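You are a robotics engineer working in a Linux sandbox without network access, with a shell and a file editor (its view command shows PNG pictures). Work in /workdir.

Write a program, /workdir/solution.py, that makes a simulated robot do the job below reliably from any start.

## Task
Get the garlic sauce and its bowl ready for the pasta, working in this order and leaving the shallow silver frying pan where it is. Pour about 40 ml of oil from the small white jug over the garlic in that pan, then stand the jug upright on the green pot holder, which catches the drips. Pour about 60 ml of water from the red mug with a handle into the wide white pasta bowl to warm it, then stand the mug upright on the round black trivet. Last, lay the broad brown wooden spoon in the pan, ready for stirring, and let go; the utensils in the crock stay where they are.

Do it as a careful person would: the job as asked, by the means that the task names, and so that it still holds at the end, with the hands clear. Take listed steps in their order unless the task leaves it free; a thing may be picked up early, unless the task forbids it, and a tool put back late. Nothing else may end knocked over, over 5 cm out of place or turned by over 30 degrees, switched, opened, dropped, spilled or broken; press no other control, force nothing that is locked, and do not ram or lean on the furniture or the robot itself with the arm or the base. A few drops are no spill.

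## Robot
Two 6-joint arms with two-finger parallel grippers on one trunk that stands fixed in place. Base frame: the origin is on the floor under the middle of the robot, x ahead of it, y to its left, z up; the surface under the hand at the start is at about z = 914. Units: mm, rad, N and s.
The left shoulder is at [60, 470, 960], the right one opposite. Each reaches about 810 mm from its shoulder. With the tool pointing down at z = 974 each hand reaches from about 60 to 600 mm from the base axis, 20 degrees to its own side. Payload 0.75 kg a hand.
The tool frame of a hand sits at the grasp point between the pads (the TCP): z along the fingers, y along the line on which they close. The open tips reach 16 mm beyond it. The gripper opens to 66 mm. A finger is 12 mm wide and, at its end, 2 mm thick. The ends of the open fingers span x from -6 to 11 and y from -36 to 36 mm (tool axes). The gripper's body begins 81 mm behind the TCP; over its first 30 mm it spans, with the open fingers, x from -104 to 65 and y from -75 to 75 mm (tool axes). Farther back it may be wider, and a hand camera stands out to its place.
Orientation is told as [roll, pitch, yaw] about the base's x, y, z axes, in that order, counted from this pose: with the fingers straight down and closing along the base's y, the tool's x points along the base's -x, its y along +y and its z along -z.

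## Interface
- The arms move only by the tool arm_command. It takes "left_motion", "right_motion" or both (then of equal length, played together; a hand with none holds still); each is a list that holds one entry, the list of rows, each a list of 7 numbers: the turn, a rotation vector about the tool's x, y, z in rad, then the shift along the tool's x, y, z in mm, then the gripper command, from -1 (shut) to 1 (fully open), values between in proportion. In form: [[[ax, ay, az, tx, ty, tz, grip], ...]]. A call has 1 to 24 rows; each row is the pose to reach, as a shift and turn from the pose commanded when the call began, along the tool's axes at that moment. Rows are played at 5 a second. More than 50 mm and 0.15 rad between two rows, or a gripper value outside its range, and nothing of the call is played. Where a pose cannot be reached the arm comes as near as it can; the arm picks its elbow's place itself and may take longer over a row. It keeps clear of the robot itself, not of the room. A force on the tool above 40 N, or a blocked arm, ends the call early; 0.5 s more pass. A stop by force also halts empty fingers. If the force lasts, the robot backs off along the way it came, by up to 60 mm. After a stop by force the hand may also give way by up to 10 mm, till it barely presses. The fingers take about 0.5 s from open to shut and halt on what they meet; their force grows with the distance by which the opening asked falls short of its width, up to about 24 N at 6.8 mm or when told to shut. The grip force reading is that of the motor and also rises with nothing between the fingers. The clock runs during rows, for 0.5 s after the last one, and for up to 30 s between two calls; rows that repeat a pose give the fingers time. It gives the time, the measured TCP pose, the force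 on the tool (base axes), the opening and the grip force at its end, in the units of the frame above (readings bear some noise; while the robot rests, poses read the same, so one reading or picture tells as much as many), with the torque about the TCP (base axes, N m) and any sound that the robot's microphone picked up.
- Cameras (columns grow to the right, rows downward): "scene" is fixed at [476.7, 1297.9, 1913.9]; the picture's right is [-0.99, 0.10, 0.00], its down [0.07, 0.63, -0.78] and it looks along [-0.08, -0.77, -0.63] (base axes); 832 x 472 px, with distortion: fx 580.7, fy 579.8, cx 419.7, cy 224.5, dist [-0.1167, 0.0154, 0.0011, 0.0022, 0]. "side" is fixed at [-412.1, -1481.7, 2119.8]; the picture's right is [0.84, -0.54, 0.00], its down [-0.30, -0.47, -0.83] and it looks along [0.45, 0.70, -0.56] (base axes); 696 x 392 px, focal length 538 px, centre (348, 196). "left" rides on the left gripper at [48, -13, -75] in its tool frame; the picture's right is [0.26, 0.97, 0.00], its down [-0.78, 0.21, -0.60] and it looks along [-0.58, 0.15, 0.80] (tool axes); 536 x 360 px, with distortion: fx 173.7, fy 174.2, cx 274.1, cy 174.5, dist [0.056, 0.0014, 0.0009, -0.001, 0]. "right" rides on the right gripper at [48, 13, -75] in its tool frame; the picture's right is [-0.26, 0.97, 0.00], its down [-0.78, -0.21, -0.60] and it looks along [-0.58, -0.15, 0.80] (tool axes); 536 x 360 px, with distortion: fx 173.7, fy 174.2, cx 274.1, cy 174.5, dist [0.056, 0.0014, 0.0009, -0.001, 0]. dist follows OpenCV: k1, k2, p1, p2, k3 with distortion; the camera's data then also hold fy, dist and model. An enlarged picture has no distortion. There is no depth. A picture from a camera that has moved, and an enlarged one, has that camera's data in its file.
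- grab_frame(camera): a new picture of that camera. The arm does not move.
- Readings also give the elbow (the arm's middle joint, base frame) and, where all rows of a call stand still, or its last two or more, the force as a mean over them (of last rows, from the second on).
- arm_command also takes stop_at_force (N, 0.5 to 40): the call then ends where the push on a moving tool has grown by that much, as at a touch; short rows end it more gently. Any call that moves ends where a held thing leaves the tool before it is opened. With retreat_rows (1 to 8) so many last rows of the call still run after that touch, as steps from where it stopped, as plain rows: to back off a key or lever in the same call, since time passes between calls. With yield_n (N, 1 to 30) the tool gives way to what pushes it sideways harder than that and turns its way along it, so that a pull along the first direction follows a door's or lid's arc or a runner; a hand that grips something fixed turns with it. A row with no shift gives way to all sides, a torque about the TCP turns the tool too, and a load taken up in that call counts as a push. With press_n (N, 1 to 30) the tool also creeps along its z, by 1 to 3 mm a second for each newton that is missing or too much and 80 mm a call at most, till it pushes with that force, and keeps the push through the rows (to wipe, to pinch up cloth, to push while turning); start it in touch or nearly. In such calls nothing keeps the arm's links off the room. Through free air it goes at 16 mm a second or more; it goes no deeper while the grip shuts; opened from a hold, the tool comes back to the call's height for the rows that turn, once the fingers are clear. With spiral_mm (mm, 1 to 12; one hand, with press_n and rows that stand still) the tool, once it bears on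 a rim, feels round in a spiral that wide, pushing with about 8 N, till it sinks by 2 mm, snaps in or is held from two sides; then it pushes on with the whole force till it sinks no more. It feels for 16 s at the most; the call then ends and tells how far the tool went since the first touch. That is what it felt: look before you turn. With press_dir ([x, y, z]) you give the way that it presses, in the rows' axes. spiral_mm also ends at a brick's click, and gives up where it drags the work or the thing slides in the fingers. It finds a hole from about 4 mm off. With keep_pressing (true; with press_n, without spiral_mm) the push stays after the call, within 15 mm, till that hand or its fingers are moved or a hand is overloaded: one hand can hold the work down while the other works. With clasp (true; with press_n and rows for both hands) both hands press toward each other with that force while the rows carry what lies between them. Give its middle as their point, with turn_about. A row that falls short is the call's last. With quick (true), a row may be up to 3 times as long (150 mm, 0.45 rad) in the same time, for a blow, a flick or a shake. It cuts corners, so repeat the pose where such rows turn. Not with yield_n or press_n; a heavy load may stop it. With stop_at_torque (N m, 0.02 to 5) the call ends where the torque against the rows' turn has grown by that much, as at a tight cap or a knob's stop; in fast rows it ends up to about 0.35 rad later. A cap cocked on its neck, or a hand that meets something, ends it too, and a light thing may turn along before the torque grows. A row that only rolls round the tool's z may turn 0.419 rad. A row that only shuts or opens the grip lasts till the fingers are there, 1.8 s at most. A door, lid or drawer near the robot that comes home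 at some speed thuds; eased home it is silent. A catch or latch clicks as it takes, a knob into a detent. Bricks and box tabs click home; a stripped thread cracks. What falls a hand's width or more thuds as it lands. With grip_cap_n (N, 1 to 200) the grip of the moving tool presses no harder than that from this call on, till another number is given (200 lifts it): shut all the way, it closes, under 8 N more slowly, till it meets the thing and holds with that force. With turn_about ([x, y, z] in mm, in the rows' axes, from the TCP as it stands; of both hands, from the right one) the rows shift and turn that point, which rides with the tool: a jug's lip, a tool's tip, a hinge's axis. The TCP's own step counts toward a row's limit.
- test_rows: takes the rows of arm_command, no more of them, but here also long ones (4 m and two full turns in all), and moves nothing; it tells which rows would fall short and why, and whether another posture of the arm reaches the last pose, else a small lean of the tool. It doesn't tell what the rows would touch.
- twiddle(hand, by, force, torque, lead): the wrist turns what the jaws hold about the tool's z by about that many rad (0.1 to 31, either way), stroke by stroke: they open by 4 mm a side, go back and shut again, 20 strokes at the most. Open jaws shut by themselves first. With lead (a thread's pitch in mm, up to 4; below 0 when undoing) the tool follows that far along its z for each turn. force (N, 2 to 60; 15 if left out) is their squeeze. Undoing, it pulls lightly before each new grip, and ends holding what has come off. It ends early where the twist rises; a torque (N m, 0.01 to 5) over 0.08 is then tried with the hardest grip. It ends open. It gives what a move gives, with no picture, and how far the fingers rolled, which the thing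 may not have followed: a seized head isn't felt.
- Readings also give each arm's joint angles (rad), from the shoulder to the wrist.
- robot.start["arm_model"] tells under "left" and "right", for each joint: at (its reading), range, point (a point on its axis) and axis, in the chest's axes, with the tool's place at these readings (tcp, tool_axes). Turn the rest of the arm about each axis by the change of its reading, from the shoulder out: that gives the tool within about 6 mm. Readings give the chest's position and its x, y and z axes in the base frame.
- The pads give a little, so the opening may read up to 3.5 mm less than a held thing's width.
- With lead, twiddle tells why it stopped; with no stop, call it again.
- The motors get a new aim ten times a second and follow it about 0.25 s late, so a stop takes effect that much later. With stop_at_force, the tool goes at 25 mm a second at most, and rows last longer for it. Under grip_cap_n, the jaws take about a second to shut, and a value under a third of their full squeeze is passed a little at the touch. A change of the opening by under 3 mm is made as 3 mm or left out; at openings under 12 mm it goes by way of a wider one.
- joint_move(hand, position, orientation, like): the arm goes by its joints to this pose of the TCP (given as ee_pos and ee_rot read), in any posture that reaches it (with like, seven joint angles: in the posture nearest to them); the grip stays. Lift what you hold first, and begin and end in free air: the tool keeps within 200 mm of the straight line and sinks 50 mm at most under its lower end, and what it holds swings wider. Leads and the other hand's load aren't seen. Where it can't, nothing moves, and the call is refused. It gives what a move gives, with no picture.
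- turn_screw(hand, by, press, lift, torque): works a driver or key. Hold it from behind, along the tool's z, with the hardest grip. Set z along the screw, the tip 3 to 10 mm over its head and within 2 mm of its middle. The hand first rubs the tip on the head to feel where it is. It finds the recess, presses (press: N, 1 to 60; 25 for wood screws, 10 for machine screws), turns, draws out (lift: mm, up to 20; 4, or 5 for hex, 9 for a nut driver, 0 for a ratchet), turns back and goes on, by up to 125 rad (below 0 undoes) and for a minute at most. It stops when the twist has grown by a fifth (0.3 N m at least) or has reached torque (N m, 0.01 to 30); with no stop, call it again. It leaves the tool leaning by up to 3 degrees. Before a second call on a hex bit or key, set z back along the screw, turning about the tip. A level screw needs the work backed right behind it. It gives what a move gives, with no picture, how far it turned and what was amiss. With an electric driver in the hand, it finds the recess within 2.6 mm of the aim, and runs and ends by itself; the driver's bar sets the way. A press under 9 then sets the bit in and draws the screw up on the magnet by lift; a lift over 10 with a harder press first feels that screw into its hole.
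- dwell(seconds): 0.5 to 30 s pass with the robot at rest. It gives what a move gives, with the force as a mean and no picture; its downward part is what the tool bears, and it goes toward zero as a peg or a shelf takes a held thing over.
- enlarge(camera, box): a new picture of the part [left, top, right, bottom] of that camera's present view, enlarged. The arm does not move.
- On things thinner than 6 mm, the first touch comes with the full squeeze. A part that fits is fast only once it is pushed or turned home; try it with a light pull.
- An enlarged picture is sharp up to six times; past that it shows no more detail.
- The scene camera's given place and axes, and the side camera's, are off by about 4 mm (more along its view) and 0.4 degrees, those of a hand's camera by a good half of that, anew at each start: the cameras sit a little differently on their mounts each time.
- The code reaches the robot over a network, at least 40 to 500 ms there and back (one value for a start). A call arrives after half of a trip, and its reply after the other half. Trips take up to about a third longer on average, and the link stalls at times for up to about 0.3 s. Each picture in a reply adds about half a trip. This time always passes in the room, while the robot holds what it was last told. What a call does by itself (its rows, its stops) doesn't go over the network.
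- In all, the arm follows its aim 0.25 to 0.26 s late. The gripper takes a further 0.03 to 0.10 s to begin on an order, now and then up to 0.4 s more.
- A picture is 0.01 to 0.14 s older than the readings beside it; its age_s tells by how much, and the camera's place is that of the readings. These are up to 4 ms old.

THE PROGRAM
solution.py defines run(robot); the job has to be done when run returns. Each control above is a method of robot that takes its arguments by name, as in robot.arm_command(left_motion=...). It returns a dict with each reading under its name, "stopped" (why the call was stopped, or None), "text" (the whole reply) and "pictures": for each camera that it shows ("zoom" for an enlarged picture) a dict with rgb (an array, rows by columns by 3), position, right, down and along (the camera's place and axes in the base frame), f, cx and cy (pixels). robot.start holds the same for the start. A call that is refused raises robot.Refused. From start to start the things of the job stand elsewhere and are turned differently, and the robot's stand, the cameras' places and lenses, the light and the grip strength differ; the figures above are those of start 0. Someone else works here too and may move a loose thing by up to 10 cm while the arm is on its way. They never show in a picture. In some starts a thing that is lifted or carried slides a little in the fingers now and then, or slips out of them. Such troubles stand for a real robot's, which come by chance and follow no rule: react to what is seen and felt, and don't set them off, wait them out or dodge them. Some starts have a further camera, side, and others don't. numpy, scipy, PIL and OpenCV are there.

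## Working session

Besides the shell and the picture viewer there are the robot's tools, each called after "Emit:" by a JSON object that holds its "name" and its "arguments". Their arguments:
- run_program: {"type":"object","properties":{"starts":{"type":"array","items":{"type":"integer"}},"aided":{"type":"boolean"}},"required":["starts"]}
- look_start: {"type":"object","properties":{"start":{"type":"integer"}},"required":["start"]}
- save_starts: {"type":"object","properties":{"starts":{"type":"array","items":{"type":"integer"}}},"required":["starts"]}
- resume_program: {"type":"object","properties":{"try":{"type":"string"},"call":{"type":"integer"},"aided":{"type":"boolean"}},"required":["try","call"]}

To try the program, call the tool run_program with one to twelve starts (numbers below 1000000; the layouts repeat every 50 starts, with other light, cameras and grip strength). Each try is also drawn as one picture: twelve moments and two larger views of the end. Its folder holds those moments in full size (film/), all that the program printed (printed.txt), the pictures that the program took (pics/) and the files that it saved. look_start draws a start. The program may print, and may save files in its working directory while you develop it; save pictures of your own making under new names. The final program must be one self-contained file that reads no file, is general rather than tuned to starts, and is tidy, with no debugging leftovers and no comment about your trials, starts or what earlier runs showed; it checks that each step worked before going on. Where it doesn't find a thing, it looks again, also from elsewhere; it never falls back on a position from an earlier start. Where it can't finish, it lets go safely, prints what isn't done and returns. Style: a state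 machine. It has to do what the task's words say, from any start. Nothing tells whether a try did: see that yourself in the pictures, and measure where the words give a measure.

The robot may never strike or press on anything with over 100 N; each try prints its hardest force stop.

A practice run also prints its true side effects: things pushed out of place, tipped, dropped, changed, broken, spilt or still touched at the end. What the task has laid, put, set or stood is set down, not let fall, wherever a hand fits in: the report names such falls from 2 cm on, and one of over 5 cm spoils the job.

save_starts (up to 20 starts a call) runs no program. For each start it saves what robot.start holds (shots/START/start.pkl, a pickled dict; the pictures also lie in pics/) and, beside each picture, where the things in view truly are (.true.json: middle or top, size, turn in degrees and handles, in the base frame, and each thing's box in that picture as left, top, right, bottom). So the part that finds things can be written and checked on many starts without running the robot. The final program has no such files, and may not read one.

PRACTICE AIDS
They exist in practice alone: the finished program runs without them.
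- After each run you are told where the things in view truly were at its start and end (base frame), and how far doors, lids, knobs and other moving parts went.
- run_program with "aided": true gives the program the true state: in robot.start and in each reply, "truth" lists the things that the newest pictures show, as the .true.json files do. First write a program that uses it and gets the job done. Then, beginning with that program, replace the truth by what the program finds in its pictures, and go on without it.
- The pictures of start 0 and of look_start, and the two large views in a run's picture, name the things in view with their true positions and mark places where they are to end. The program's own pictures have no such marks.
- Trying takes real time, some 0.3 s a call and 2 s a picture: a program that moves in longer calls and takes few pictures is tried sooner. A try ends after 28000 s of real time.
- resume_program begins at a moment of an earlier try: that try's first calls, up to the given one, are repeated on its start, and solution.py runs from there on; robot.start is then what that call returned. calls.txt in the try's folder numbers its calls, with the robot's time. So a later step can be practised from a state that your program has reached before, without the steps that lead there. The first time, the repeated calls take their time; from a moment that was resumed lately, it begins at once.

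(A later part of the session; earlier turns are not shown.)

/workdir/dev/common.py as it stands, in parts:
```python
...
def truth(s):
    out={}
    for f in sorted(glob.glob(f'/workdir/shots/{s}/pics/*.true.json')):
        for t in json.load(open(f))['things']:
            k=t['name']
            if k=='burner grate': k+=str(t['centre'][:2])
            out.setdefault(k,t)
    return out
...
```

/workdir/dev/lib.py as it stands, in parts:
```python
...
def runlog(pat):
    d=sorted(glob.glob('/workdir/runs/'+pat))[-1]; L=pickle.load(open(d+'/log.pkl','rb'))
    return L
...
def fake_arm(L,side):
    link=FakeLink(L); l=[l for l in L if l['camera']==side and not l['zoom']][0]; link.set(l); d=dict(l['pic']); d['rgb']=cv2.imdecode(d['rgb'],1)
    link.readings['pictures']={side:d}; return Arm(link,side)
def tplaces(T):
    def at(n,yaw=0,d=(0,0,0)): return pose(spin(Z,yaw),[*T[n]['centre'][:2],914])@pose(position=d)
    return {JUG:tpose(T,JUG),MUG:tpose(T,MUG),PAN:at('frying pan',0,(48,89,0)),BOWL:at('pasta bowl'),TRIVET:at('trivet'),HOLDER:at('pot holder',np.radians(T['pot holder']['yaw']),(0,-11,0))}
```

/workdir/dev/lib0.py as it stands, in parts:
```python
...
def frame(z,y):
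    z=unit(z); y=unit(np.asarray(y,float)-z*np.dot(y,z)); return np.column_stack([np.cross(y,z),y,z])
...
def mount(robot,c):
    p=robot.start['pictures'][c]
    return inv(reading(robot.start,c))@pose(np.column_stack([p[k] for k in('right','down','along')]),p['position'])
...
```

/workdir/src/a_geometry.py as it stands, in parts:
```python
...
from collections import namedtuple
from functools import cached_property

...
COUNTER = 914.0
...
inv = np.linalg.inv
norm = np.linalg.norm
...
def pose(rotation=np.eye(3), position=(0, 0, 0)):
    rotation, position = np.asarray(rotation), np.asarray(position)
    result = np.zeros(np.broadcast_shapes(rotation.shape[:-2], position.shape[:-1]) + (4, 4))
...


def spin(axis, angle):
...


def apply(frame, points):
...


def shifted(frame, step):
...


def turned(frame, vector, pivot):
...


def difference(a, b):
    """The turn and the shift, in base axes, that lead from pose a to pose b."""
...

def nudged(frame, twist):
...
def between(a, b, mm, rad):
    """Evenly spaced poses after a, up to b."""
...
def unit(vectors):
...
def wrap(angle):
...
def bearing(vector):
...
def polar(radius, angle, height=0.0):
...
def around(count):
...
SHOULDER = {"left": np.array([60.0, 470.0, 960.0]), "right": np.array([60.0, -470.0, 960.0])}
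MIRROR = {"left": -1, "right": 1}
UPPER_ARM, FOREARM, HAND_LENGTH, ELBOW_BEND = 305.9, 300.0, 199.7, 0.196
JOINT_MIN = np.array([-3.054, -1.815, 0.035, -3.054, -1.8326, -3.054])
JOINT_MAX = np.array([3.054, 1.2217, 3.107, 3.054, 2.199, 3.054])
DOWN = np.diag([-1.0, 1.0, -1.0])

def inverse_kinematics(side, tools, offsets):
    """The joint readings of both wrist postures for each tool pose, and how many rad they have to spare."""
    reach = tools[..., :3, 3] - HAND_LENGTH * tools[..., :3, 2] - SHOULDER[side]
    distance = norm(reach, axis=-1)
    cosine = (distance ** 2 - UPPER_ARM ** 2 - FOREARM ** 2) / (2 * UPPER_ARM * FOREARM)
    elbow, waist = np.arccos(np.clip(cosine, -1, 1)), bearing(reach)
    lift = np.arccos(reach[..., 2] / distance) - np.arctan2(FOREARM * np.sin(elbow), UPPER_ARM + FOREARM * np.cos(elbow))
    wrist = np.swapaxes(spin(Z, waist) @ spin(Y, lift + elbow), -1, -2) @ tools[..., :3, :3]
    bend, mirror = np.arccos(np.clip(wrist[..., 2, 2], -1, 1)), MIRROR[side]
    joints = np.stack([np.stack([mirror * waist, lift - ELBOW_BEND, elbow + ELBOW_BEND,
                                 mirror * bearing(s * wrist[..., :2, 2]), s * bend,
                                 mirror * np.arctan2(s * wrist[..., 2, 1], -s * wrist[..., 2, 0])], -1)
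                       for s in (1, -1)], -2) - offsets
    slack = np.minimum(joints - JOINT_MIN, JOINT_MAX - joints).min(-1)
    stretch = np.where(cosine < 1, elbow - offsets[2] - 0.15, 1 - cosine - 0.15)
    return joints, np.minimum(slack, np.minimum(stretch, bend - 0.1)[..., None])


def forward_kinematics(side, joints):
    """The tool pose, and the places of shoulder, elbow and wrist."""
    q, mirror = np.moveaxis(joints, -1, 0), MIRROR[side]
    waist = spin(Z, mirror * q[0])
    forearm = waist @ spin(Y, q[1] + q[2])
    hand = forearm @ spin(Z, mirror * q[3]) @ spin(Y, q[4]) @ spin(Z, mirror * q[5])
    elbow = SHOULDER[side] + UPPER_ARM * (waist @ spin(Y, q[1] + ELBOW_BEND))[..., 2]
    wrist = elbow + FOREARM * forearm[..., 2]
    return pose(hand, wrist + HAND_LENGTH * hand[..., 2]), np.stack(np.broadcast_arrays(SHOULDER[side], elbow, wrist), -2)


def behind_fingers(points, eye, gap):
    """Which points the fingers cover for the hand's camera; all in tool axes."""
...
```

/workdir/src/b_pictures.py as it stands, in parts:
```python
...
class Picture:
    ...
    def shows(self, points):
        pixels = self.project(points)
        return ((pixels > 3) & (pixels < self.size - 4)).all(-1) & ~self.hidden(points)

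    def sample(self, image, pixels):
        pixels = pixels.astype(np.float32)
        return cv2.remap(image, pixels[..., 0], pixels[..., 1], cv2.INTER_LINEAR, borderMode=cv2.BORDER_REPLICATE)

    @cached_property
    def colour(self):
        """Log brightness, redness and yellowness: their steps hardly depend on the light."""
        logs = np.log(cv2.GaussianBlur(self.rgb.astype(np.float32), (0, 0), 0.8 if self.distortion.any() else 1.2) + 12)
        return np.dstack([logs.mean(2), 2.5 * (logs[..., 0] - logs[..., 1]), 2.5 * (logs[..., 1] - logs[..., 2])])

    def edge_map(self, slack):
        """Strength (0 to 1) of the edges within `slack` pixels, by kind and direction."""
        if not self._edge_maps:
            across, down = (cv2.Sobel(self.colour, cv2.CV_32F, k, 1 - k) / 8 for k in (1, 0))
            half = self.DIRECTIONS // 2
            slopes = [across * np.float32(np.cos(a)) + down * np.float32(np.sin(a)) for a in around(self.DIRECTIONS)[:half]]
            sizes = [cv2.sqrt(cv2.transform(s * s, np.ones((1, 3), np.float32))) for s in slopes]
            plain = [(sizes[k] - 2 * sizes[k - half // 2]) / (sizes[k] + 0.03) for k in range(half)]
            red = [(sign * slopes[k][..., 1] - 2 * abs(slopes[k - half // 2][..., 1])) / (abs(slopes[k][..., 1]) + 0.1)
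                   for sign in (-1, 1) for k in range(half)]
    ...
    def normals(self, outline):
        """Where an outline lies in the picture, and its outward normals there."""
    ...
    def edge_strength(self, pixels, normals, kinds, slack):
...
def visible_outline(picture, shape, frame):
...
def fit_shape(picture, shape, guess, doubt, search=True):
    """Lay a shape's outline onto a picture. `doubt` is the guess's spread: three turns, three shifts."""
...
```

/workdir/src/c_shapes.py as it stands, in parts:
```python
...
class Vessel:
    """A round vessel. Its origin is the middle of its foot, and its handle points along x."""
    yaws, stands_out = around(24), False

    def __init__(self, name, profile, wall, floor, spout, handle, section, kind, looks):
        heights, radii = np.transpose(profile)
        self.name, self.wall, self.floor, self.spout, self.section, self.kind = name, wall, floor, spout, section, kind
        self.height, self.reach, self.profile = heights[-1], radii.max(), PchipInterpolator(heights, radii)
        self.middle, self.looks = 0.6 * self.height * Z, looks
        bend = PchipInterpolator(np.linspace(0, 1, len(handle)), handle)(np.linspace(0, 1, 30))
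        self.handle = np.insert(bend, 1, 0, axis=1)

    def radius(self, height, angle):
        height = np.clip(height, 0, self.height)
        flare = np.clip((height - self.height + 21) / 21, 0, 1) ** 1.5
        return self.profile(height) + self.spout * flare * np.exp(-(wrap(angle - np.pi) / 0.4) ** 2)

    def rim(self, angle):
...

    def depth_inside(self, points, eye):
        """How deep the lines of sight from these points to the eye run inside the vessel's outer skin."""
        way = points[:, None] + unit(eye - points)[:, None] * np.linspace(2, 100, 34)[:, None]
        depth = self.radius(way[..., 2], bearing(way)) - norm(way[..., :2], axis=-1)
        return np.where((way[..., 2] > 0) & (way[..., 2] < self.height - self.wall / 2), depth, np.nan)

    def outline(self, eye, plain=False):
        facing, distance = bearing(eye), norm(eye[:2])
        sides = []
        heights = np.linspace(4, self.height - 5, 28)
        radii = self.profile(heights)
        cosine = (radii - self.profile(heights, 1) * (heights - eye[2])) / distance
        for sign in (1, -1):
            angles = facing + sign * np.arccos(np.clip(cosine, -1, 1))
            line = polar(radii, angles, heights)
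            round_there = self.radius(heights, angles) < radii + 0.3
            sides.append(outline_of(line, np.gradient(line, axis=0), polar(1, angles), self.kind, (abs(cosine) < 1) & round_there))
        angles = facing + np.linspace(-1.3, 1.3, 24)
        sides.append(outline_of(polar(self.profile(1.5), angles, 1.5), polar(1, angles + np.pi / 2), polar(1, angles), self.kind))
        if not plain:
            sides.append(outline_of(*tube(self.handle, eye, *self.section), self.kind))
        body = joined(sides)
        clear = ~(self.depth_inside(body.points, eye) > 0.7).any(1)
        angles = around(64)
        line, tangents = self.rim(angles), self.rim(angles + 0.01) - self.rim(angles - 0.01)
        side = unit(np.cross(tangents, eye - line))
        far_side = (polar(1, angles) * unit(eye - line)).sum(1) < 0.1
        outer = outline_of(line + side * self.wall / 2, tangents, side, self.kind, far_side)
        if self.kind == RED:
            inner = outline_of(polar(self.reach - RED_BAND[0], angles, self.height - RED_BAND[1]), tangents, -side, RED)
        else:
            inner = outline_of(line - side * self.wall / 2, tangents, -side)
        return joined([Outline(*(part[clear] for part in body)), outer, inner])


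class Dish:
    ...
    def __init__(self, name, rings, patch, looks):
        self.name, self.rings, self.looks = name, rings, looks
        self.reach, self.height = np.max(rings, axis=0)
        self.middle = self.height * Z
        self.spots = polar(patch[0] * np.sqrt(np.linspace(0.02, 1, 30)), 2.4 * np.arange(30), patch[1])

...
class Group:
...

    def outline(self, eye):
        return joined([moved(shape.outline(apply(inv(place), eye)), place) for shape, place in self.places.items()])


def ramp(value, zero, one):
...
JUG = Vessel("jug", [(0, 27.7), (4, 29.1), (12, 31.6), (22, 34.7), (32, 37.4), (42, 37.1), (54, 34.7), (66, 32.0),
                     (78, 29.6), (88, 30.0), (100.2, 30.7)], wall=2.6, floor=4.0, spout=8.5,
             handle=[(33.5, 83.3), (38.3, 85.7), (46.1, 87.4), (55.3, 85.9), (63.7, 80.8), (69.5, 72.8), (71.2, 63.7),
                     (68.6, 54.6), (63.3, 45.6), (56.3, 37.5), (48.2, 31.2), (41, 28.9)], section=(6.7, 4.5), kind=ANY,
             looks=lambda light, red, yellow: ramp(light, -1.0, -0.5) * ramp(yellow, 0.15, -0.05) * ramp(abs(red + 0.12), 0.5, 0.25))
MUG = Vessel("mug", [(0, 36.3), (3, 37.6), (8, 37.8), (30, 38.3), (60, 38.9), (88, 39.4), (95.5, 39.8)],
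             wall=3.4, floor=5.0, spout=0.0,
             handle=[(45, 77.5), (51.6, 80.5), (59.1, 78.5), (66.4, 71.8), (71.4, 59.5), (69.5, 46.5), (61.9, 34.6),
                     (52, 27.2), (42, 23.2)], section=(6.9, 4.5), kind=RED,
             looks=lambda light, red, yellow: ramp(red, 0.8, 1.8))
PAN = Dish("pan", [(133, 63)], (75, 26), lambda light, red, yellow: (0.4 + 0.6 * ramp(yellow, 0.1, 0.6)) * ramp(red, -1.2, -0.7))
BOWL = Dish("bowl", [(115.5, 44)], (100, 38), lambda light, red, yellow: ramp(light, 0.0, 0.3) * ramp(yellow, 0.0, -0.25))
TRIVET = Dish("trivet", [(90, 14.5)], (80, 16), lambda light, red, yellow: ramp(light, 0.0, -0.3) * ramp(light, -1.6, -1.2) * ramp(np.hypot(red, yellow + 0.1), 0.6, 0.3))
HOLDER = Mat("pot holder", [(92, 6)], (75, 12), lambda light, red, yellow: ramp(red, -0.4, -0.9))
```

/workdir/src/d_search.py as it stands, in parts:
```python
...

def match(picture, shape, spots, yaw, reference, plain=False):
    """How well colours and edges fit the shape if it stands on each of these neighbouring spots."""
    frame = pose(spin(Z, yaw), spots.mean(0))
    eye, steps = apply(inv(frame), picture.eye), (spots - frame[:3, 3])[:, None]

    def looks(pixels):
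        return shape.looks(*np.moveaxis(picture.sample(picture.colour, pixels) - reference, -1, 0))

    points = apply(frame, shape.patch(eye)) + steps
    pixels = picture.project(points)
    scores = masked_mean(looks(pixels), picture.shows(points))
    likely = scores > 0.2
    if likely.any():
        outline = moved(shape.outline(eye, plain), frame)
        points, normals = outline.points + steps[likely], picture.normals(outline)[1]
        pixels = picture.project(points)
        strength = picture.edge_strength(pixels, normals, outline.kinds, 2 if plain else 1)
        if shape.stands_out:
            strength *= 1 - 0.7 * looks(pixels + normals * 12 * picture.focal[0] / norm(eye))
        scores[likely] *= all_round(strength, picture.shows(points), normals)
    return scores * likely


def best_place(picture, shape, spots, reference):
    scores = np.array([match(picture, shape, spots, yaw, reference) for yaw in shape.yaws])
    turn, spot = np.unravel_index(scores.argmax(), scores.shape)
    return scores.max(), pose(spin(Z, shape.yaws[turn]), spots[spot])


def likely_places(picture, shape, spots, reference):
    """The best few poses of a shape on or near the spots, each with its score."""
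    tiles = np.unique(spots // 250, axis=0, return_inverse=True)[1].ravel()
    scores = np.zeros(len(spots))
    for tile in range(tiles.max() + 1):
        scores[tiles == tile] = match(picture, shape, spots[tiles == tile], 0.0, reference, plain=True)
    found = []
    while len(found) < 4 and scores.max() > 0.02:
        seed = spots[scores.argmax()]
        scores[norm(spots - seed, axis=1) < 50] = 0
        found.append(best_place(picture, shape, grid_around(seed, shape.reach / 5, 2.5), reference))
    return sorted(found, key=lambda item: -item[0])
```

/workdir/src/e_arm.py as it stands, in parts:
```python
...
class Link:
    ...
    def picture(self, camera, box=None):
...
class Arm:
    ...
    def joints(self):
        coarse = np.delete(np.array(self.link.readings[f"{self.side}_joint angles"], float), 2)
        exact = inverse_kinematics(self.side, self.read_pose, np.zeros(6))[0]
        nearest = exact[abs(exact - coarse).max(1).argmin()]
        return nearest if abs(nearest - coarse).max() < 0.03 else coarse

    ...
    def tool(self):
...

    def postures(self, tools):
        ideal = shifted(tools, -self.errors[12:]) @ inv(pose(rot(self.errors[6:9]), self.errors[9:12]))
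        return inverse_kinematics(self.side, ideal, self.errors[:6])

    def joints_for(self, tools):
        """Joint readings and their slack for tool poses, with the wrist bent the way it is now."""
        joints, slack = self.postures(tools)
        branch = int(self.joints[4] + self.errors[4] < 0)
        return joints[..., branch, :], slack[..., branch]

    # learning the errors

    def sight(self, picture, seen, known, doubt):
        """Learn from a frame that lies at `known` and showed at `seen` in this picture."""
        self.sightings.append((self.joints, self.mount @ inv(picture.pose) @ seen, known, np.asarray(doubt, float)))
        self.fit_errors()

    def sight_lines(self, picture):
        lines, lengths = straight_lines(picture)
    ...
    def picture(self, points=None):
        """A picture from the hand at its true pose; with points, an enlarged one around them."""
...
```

```bash
cd /workdir/src; python3 - <<'E'
s=open('a_geometry.py').read()
i=s.index('def inverse_kinematics'); j=s.index('def forward_kinematics')
s=s[:i]+'''def inverse_kinematics(side, tools, offsets):
    """The joint readings for each tool pose, elbow up and wrist bent forward, and how many rad they have to spare."""
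    reach = tools[..., :3, 3] - HAND_LENGTH * tools[..., :3, 2] - SHOULDER[side]
    distance = norm(reach, axis=-1)
    cosine = (distance ** 2 - UPPER_ARM ** 2 - FOREARM ** 2) / (2 * UPPER_ARM * FOREARM)
    elbow, waist, mirror = np.arccos(np.clip(cosine, -1, 1)), bearing(reach), MIRROR[side]
    lift = np.arccos(reach[..., 2] / distance) - np.arctan2(FOREARM * np.sin(elbow), UPPER_ARM + FOREARM * np.cos(elbow))
    wrist = np.swapaxes(spin(Z, waist) @ spin(Y, lift + elbow), -1, -2) @ tools[..., :3, :3]
    bend = np.arccos(np.clip(wrist[..., 2, 2], -1, 1))
    joints = np.stack([mirror * waist, lift - ELBOW_BEND, elbow + ELBOW_BEND, mirror * bearing(wrist[..., :2, 2]), bend,
                       mirror * np.arctan2(wrist[..., 2, 1], -wrist[..., 2, 0])], -1) - offsets
    slack = np.minimum(joints - JOINT_MIN, JOINT_MAX - joints).min(-1)
    stretch = np.where(cosine < 1, elbow - offsets[2], 1 - cosine)
    return joints, np.minimum(slack, np.minimum(stretch - 0.1, bend - 0.1))


'''+s[j:]
open('a_geometry.py','w').write(s)

s=open('e_arm.py').read()
s=s.replace('''        exact = inverse_kinematics(self.side, self.read_pose, np.zeros(6))[0]
        nearest = exact[abs(exact - coarse).max(1).argmin()]
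        return nearest if abs(nearest - coarse).max() < 0.03 else coarse''','''        fine = inverse_kinematics(self.side, self.read_pose, np.zeros(6))[0]
        return fine if abs(fine - coarse).max() < 0.03 else coarse''')
i=s.index('    def joints_for'); j=s.index('    # learning the errors')
s=s[:i]+s[j:]
s=s.replace('''    def postures(self, tools):
''','''    def joints_for(self, tools):
''')
open('e_arm.py','w').write(s)

s=open('c_shapes.py').read()
s=s.replace("def outline(self, eye, plain=False):","def outline(self, eye):")
s=s.replace("        if not plain:\n","        if len(self.handle):\n")
s=s.replace("    yaws, stands_out = around(24), False\n","    yaws, stands_out = np.zeros(1), False\n")
s=s.replace('''    def radius(self, height, angle):''','''    @cached_property
    def plain(self):
        """The same vessel without handle and spout: it looks alike however it is turned."""
        plain = copy(self)
        plain.handle, plain.spout = [], 0.0
        return plain

    def radius(self, height, angle):''')
s=s.replace('''    def depth_inside(''','''    def waterline(self, level, eye):
        """The liquid's edge on the wall at this level, and which of its points the wall leaves in view."""
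        points = polar(self.profile(level) - self.wall, around(120), level)
        return points, ~(self.depth_inside(points, eye)[:, 2:] < self.wall + 0.6).any(1)

    @cached_property
    def cells(self):
        """The middles of the 2 mm cubes that make up the inside."""
        axes = np.arange(-39, 40, 2.0), np.arange(-39, 40, 2.0), np.arange(self.floor + 1, self.height, 2.0)
        cells = np.stack(np.meshgrid(*axes), -1).reshape(-1, 3)
        return cells[norm(cells[:, :2], axis=1) < self.radius(cells[:, 2], bearing(cells)) - self.wall]

    def volume(self, level):
        heights = np.linspace(self.floor, level, 200)
        return np.pi * ((self.profile(heights) - self.wall) ** 2).mean() * (level - self.floor) / 1000

    def capacity(self, up):
        """What stays inside when this direction, in the vessel's axes, points up."""
        brim = (self.rim(around(120)) @ up).min()
        return 0.008 * np.clip((brim - self.cells @ up) / 2 + 0.5, 0, 1).sum()

    def depth_inside(''')
s=s.replace('''        self.spots = polar(''','''        self.plain, self.spots = self, polar(''')
open('c_shapes.py','w').write(s)
s=open('a_geometry.py').read()
s=s.replace("from functools","from copy import copy\nfrom functools")
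open('a_geometry.py','w').write(s)
s=open('d_search.py').read()
s=s.replace("def match(picture, shape, spots, yaw, reference, plain=False):","def match(picture, shape, spots, yaw, reference, slack):").replace("shape.outline(eye, plain)","shape.outline(eye)").replace("2 if plain else 1)","slack)").replace("yaw, reference) for yaw","yaw, reference, 1) for yaw").replace("0.0, reference, plain=True)","0.0, reference, 2)").replace("len(found) < 4","len(found) < 6")
s+='''def recognise(picture, vessel, guess, doubt):
    """Fit a standing vessel whose handle may point anywhere."""
    body = fit_shape(picture, vessel.plain, guess, doubt).pose
    turns = body @ pose(spin(Z, around(72)))
    scores = []
    for turn in turns:
        outline = visible_outline(picture, vessel, turn)
        scores.append((picture.edge_strength(*picture.normals(outline), outline.kinds, 4) - 0.15).sum())
    return fit_shape(picture, vessel, turns[np.argmax(scores)], [doubt[0], doubt[1], 0.08, 2, 2, 2])


'''
open('d_search.py','w').write(s)
E
cat > f_plan.py <<'E'
# ---------------------------------------------------------------- planning

# Balls (x, y, z, radius) that cover the hand, in tool axes. The first six are the fingers.
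HAND_BALLS = np.array([(0, s * y, z, r) for y, z, r in ((16, 6, 11), (22, -22, 18), (28, -52, 26)) for s in (1, -1)]
                      + [(0, y, -95, 31) for y in (-50, -17, 17, 50)]
                      + [(-93, 0, -122, 37), (-55, 0, -112, 30), (54, 0, -95, 27), (0, 0, -135, 40), (0, 0, -175, 40),
                         (0, 0, -215, 45)], float)
# What stands tall behind the work, as blocks (x0, y0, x1, y1, radius, top) measured from the pan's middle:
# the pots on the back burners, their handles, and the things along the wall.
BACKGROUND = np.array([(222, 55, 222, -80, 118, 1065), (222, -435, 222, -435, 112, 1128), (93, -477, 93, -393, 10, 1048),
                       (222, 55, 183, 203, 22, 1062), (222, 55, 183, -227, 22, 1062), (243, 253, 243, 253, 45, 962),
                       (380, 200, 380, 1000, 110, 1110)], float)
PAN_HANDLE = np.array([-60, -115, -147, -277, 16, 1024], float)
Pour = namedtuple("Pour", "lip heading spot top pull")
Plan = namedtuple("Plan", "grasp pour place")


def blocks_of(shape, place):
    """The upright blocks with round ends that a thing takes up."""
    x, y, z = place[:3, 3]
    blocks = [(x, y, x, y, shape.reach, z + shape.height + 3)]
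    if isinstance(shape, Vessel):
        blocks.append((x, y, *apply(place, 68 * X)[:2], 9, z + shape.height - 7))
    if shape is PAN:
        blocks.append(PAN_HANDLE + [x, y, x, y, 0, 0])
    return blocks


def ball_clearance(centres, radii, blocks):
    """The least free distance of each set of balls from the counter and the blocks."""
    start, span = blocks[:, :2], blocks[:, 2:4] - blocks[:, :2]
    offset = centres[..., None, :2] - start
    along = np.clip((offset * span).sum(-1) / ((span ** 2).sum(-1) + 1e-9), 0, 1)
    aside, above = norm(offset - along[..., None] * span, axis=-1) - blocks[:, 4], centres[..., 2:] - blocks[:, 5]
    distance = np.where((aside > 0) & (above > 0), np.hypot(aside, above), np.maximum(aside, above))
    return (np.minimum(distance.min(-1), centres[..., 2] - COUNTER) - radii).min(-1)


def arm_clearance(side, joints, tools, blocks):
    elbow, wrist = np.moveaxis(forward_kinematics(side, joints)[1][..., 1:, None, :], -3, 0)
    forearm = elbow + np.array([[0.3], [0.55], [0.8]]) * (wrist - elbow)
    hand = apply(tools.reshape(-1, 4, 4), HAND_BALLS[:, :3]).reshape(tools.shape[:-2] + (-1, 3))
    own_body = norm((hand - SHOULDER[side])[..., :2], axis=-1).min(-1) - 130
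    return np.minimum(own_body, ball_clearance(np.concatenate([hand, forearm], -2), np.r_[HAND_BALLS[:, 3], [42] * 3], blocks))


def vessel_clearance(vessel, frames, blocks):
    rings = [polar(vessel.profile(height) - 6, around(10), height) for height in (6, 35, 65, vessel.height - 6)]
    centres = apply(frames.reshape(-1, 4, 4), np.vstack(rings + [vessel.handle[8:24:5]]))
    return ball_clearance(centres, 7, blocks).reshape(frames.shape[:-2])


def rim_pinch(vessel, azimuth, lean, flip):
    """The tool's pose, in the vessel's axes, with one finger inside the wall and one outside."""
    sine, cosine, depth = abs(np.sin(lean)), np.cos(lean), 24 - 10 * abs(lean)
    sunk = depth - 16 * cosine - 6 * sine
    behind = (sunk + 10 * sine) / (cosine - 0.25 * sine)
    front, back = 16 * sine + 6 * cosine, behind * sine + (10 + 0.25 * behind) * cosine
    radius = vessel.profile(vessel.height - 10) - vessel.wall / 2
    position = [radius - (front + back) ** 2 / radius / 24, np.sign(lean) * (back - front) / 2, vessel.height - sunk]
    return pose(spin(Z, azimuth)) @ pose(spin(X, lean) @ spin(Z, np.pi / 2) @ DOWN @ spin(Z, np.pi * flip), position)


def level_in_view(vessel, grasp, eye):
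    """How many points of the liquid's edge the hand's camera sees in the worse of a low and a high filling."""
    counts = []
    for level in vessel.levels:
        points, clear = vessel.waterline(level, apply(grasp, eye))
        counts.append((clear & ~behind_fingers(apply(inv(grasp), points), eye, 5)).sum())
    return min(counts)


def rim_pinches(vessel, eye):
    """All usable pinches, each with its cost and how much of the liquid it lets the camera see."""
    finger = np.array([(s * (6 + (16 - z) / 4), y, z) for s in (-1, 0, 1) for y in (-22, -12, -2, 2, 12, 22) for z in (16, 6, -4, -16)])
    pinches = []
    for lean in np.arange(-vessel.most_lean, vessel.most_lean + 0.01, 0.15):
        for flip in (0, 1):
            view = level_in_view(vessel, rim_pinch(vessel, 0.0, lean, flip), eye)
            for azimuth in around(36):
                grasp = rim_pinch(vessel, azimuth, lean, flip)
                beside_handle = norm(apply(grasp, finger)[:, None] - vessel.handle, axis=-1).min() > 12
                if beside_handle and (not vessel.spout or abs(azimuth) < 1.8):
                    cost = 3 * max(abs(lean) - 0.35, 0) + 3 * ramp(view, 30, 8) + 1.5 * abs(azimuth) * bool(vessel.spout)
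                    pinches.append((cost, grasp, view))
    return sorted(pinches, key=lambda pinch: pinch[0])


def tilted(vessel, pour, tilt):
    """The vessel's pose at a tilt: its lip over the spot, its lowest point just above the target's top."""
    lip, heading, spot, top, pull = (np.asarray(part) for part in pour)
    rotation = spin(Z, heading) @ spin(Y, tilt) @ spin(Z, -lip)
    heights = np.linspace(0, vessel.height, 11)
    edge = vessel.radius(vessel.height, lip)
    drop = (np.multiply.outer(np.cos(tilt), vessel.height - heights)
            + np.asarray(np.sin(tilt))[..., None] * (vessel.profile(heights) - edge[..., None])).max(-1)
    position = spot * [1, 1, 0] + (top + np.maximum(drop, 20))[..., None] * Z + ramp(tilt, 0.6, 0.0)[..., None] * pull
    return pose(rotation, position - (rotation @ polar(edge, lip, vessel.height)[..., None])[..., 0])


class Planner:
    """Finds poses and ways for one arm among the things. `care` scales the margins that it demands."""

    def __init__(self, arm, blocks, care):
        self.arm, self.blocks, self.care = arm, np.array(blocks, float), care

    def homeward(self, position):
        return unit((SHOULDER[self.arm.side] - position) * [1, 1, 0])

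    def margin(self, tools, vessel=None, frames=None):
        """For each row of tool poses: 1 where all is roomy, below 0 where the row can't be passed through."""
        joints, slack = self.arm.joints_for(tools)
        steady = abs(np.diff(joints, axis=-2)).max((-1, -2), initial=0) < 0.7
        margin = np.array(np.where(steady, np.minimum((slack.min(-1) - 0.06 * self.care) / 0.4, 1), -1))
        open_rows = margin > 0
        if open_rows.any():
            free = arm_clearance(self.arm.side, joints[open_rows], tools[open_rows], self.blocks)
            if vessel:
                free = np.minimum(free, vessel_clearance(vessel, frames[open_rows], self.blocks) + 4)
            margin[open_rows] = np.minimum(margin[open_rows], (free.min(-1) - 8 - 6 * self.care) / 15)
        return margin

    def pours(self, vessel, grasp, target, place, last_tilt):
        """Ways to pour into the target with this grasp, the best first."""
        pinch = bearing(grasp[:3, 3])
        lips = [np.pi] if vessel.spout else [lip for lip in pinch + np.pi + np.linspace(-0.8, 0.8, 5) if abs(wrap(lip)) > 0.9]
        home, centre = self.homeward(place[:3, 3]), place[:3, 3]
        lip, heading, aside, pull = (a.reshape(-1, 1) for a in np.meshgrid(lips, around(36), target.aim, [0, 70, 140]))
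        spot = centre + aside[..., None] * home - polar(10, heading)
        top = COUNTER + target.height + 20 + 0 * lip
        options = Pour(lip, heading, spot, top, pull[..., None] * home)
        frames = tilted(vessel, options, np.linspace(0, last_tilt, 11))
        margin = self.margin(frames @ grasp, vessel, frames)
        cost = (aside / 25 + pull / 200 + 1.5 * abs(wrap(lip - pinch - np.pi)) * (not vessel.spout))[:, 0] - 1.5 * margin
        return [(cost[k], Pour(*(part[k, 0] for part in options))) for k in np.argsort(cost) if margin[k] > 0]

    def places(self, vessel, grasp, spots):
        """Ways to stand the vessel on one of the spots (x, y, z, cost), the best first."""
        spots, yaws = np.repeat(spots, 36, 0), np.tile(around(36), len(spots))
        frames = pose(spin(Z, yaws), spots[:, :3])
        margin = self.margin((frames @ grasp)[:, None])
        margin = np.minimum(margin, vessel_clearance(vessel, shifted(frames, 25 * Z), self.blocks) / 12 - 1)
        cost = spots[:, 3] - np.minimum(margin, 1)
        return [(cost[k], frames[k]) for k in np.argsort(cost) if margin[k] > 0]

    def route(self, vessel, grasp, start, end):
        """Poses that carry the vessel upright from start to end, over or round the things between."""
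        def raised(frame, height, pull):
            rise = max(height - frame[2, 3], 0)
            return shifted(frame, rise * Z + pull * self.homeward(frame[:3, 3]) * ramp(rise, 0, 40))

        for height in COUNTER + np.array([125, 90, 50]):
            for leave, arrive, bow in ((0, 0, 0), (50, 0, 0), (0, 50, 0), (60, 60, 0), (130, 0, 0), (0, 130, 0), (130, 130, 0),
                                       (40, 40, 90), (40, 40, -90)):
                first, last = raised(start, height, leave), raised(end, height, arrive)
                middle = nudged(first, difference(first, last) / 2)
                corners = [start, first, shifted(middle, bow * unit(np.cross(Z, (last - first)[:3, 3]))), last, end]
                frames = np.concatenate([between(a, b, 14, 0.07) for a, b in zip(corners, corners[1:])])
                lifted = frames.copy()
                lifted[:, 2, 3] = np.maximum(frames[:, 2, 3], COUNTER + 40)
                if self.margin((frames @ grasp)[None], vessel, lifted[None])[0] > 0:
                    return frames
        return None

    def plan(self, vessel, start, pinches, target, spots, last_tilt):
        """The cheapest grasp with which the vessel can be taken, poured from (if there is a target) and set down."""
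        best, least = None, np.inf
        own = np.array(blocks_of(vessel, start))
        for cost, grasp, view in pinches:
            if cost - 3.5 > least or (target and view < 8):
                continue
            tools = np.array([hover(start @ grasp), start @ grasp])
            margin = self.margin(tools[None])[0]
            if margin <= 0 or ball_clearance(apply(tools[1], HAND_BALLS[6:, :3]), HAND_BALLS[6:, 3], own) < 5:
                continue
            places = self.places(vessel, grasp, spots)
            pours = self.pours(vessel, grasp, *target, last_tilt) if target and places else [(0, None)]
            if places and pours and cost - margin + pours[0][0] + places[0][0] < least:
                found = self.linked(vessel, grasp, start, pours, places)
                if found and cost - margin + found[0] < least:
                    least, best = cost - margin + found[0], found[1]
        return least, best

    def linked(self, vessel, grasp, start, pours, places):
        for pour_cost, pour in pours[:12:2]:
            middle = start if pour is None else tilted(vessel, pour, 0.0)
            if pour is None or self.route(vessel, grasp, start, middle) is not None:
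                turn = [norm(difference(middle, place)[:3]) for _, place in places]
                for k in np.argsort([cost + 0.2 * angle for (cost, _), angle in zip(places, turn)])[:5]:
                    if self.route(vessel, grasp, middle, places[k][1]) is not None:
                        return pour_cost + places[k][0], Plan(grasp, pour, places[k][1])
        return None


def hover(tool, height=45):
    """The pose from which the fingers slide along their length to this one."""
    return shifted(tool, -tool[:3, 2] * height / max(-tool[2, 2], 0.6))


E
python3 - <<'E'
s=open('/workdir/src/c_shapes.py').read()
s=s.rstrip()+'''
JUG.levels, MUG.levels, JUG.most_lean, MUG.most_lean = (27, 48), (16, 42), 0.6, 0.9
PAN.aim, BOWL.aim = (0, 25, 48, 68), (0, 20)
HOLDER.top, TRIVET.top = 12, 18


'''
open('/workdir/src/c_shapes.py','w').write(s)
E
cd ../dev; cat > t6.py <<'E'
from lib import *
a=fake_arm(runlog('010_start52'),'left')
eye=a.mount[:3,3]
for v in (JUG,MUG):
    print(v.name,[(l,round(v.volume(l))) for l in (15,20,30,40,50,60)],[(d,round(v.capacity(np.array([np.sin(np.radians(d)),0,np.cos(np.radians(d))])))) for d in range(40,100,5)])
    for flip in (0,1): print([(round(float(l),2),int(level_in_view(v,rim_pinch(v,0.,l,flip),eye))) for l in np.arange(-.9,.91,.15)])
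PIN={v:rim_pinches(v,eye) for v in (JUG,MUG)}; print([len(p) for p in PIN.values()])
for s in [int(x) for x in sys.argv[1:]]:
    P=tplaces(truth(s)); x,y=P[PAN][:2,3]
    for v,tg,goal in ((JUG,PAN,HOLDER),(MUG,BOWL,TRIVET)):
        B=[b for sh,T in P.items() if sh is not v for b in blocks_of(sh,T)]+list(BACKGROUND+[x,y,x,y,0,0]); pl=Planner(a,B,1); t=time.time()
        c=P[goal][:3,3]; spots=np.array([[*(c+d*pl.homeward(c)+goal.top*Z),d/15] for d in (0,18,35)])
        cost,p=pl.plan(v,P[v],PIN[v],(tg,P[tg]),spots,1.42)
        if p is None: print(s,v.name,'none %.1fs'%(time.time()-t),'carry',pl.plan(v,P[v],PIN[v],None,spots,1.42)[0]); P[v]=pose(position=c); continue
        G=p.grasp; print(s,v.name,'cost %.1f az %.0f lean %.2f view %d lip %.0f head %.0f aside %.0f pull %.0f place off %.0f  %.1fs'%(cost,np.degrees(bearing(G[:3,3])),np.arccos(-G[2,2]),level_in_view(v,G,eye),np.degrees(wrap(p.pour.lip-bearing(G[:3,3]))),np.degrees(p.pour.heading),norm((p.pour.spot+polar(10,p.pour.heading)-P[tg][:3,3])[:2]),norm(p.pour.pull),norm((p.place[:3,3]-c)[:2]),time.time()-t)); P[v]=p.place
E
timeout 550 python3 t6.py 0 1 2 3 24 30
```

```text
jug [(15, 28), (20, 42), (30, 77), (40, 115), (50, 151), (60, 183)] [(40, 198), (45, 177), (50, 153), (55, 126), (60, 97), (65, 69), (70, 45), (75, 25), (80, 9), (85, 1), (90, 0), (95, 0)]
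[(-0.9, 0), (-0.75, 0), (-0.6, 14), (-0.45, 14), (-0.3, 15), (-0.15, 14), (0.0, 19), (0.15, 17), (0.3, 0), (0.45, 0), (0.6, 0), (0.75, 0), (0.9, 0)]
[(-0.9, 0), (-0.75, 0), (-0.6, 0), (-0.45, 0), (-0.3, 24), (-0.15, 22), (0.0, 16), (0.15, 13), (0.3, 10), (0.45, 8), (0.6, 15), (0.75, 13), (0.9, 0)]
mug [(15, 37), (20, 56), (30, 94), (40, 133), (50, 172), (60, 211)] [(40, 219), (45, 195), (50, 167), (55, 135), (60, 104), (65, 76), (70, 51), (75, 30), (80, 14), (85, 2), (90, 0), (95, 0)]
[(-0.9, 0), (-0.75, 0), (-0.6, 22), (-0.45, 29), (-0.3, 27), (-0.15, 24), (0.0, 28), (0.15, 26), (0.3, 22), (0.45, 0), (0.6, 0), (0.75, 0), (0.9, 0)]
[(-0.9, 0), (-0.75, 0), (-0.6, 0), (-0.45, 19), (-0.3, 40), (-0.15, 39), (0.0, 29), (0.15, 33), (0.3, 38), (0.45, 50), (0.6, 38), (0.75, 19), (0.9, 0)]
[250, 804]
0 jug none 2.2s carry -0.1885206832878248
0 mug cost -2.6 az 57 lean 0.30 view 40 lip -180 head -60 aside 0 pull 0 place off 0  12.9s
1 jug cost 2.9 az 47 lean 0.30 view 27 lip 133 head -170 aside 68 pull 70 place off 0  2.6s
1 mug cost -2.6 az -123 lean 0.30 view 40 lip -180 head -110 aside 0 pull 0 place off 0  36.2s
2 jug none 0.2s carry 1.5808527088519941
2 mug none 0.1s carry 3.77824628892653
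3 jug cost 4.5 az 47 lean 0.30 view 27 lip 133 head 160 aside 68 pull 140 place off 0  2.3s
3 mug cost -2.6 az -123 lean 0.30 view 40 lip -180 head -120 aside 0 pull 0 place off 0  20.9s
24 jug none 0.5s carry 1.3093343103751396
24 mug cost 0.5 az 68 lean 0.60 view 21 lip -180 head -70 aside 0 pull 0 place off 0  1.2s
30 jug none 0.5s carry 0.9106261803922944
30 mug none 0.1s carry 2.691693107032461
```

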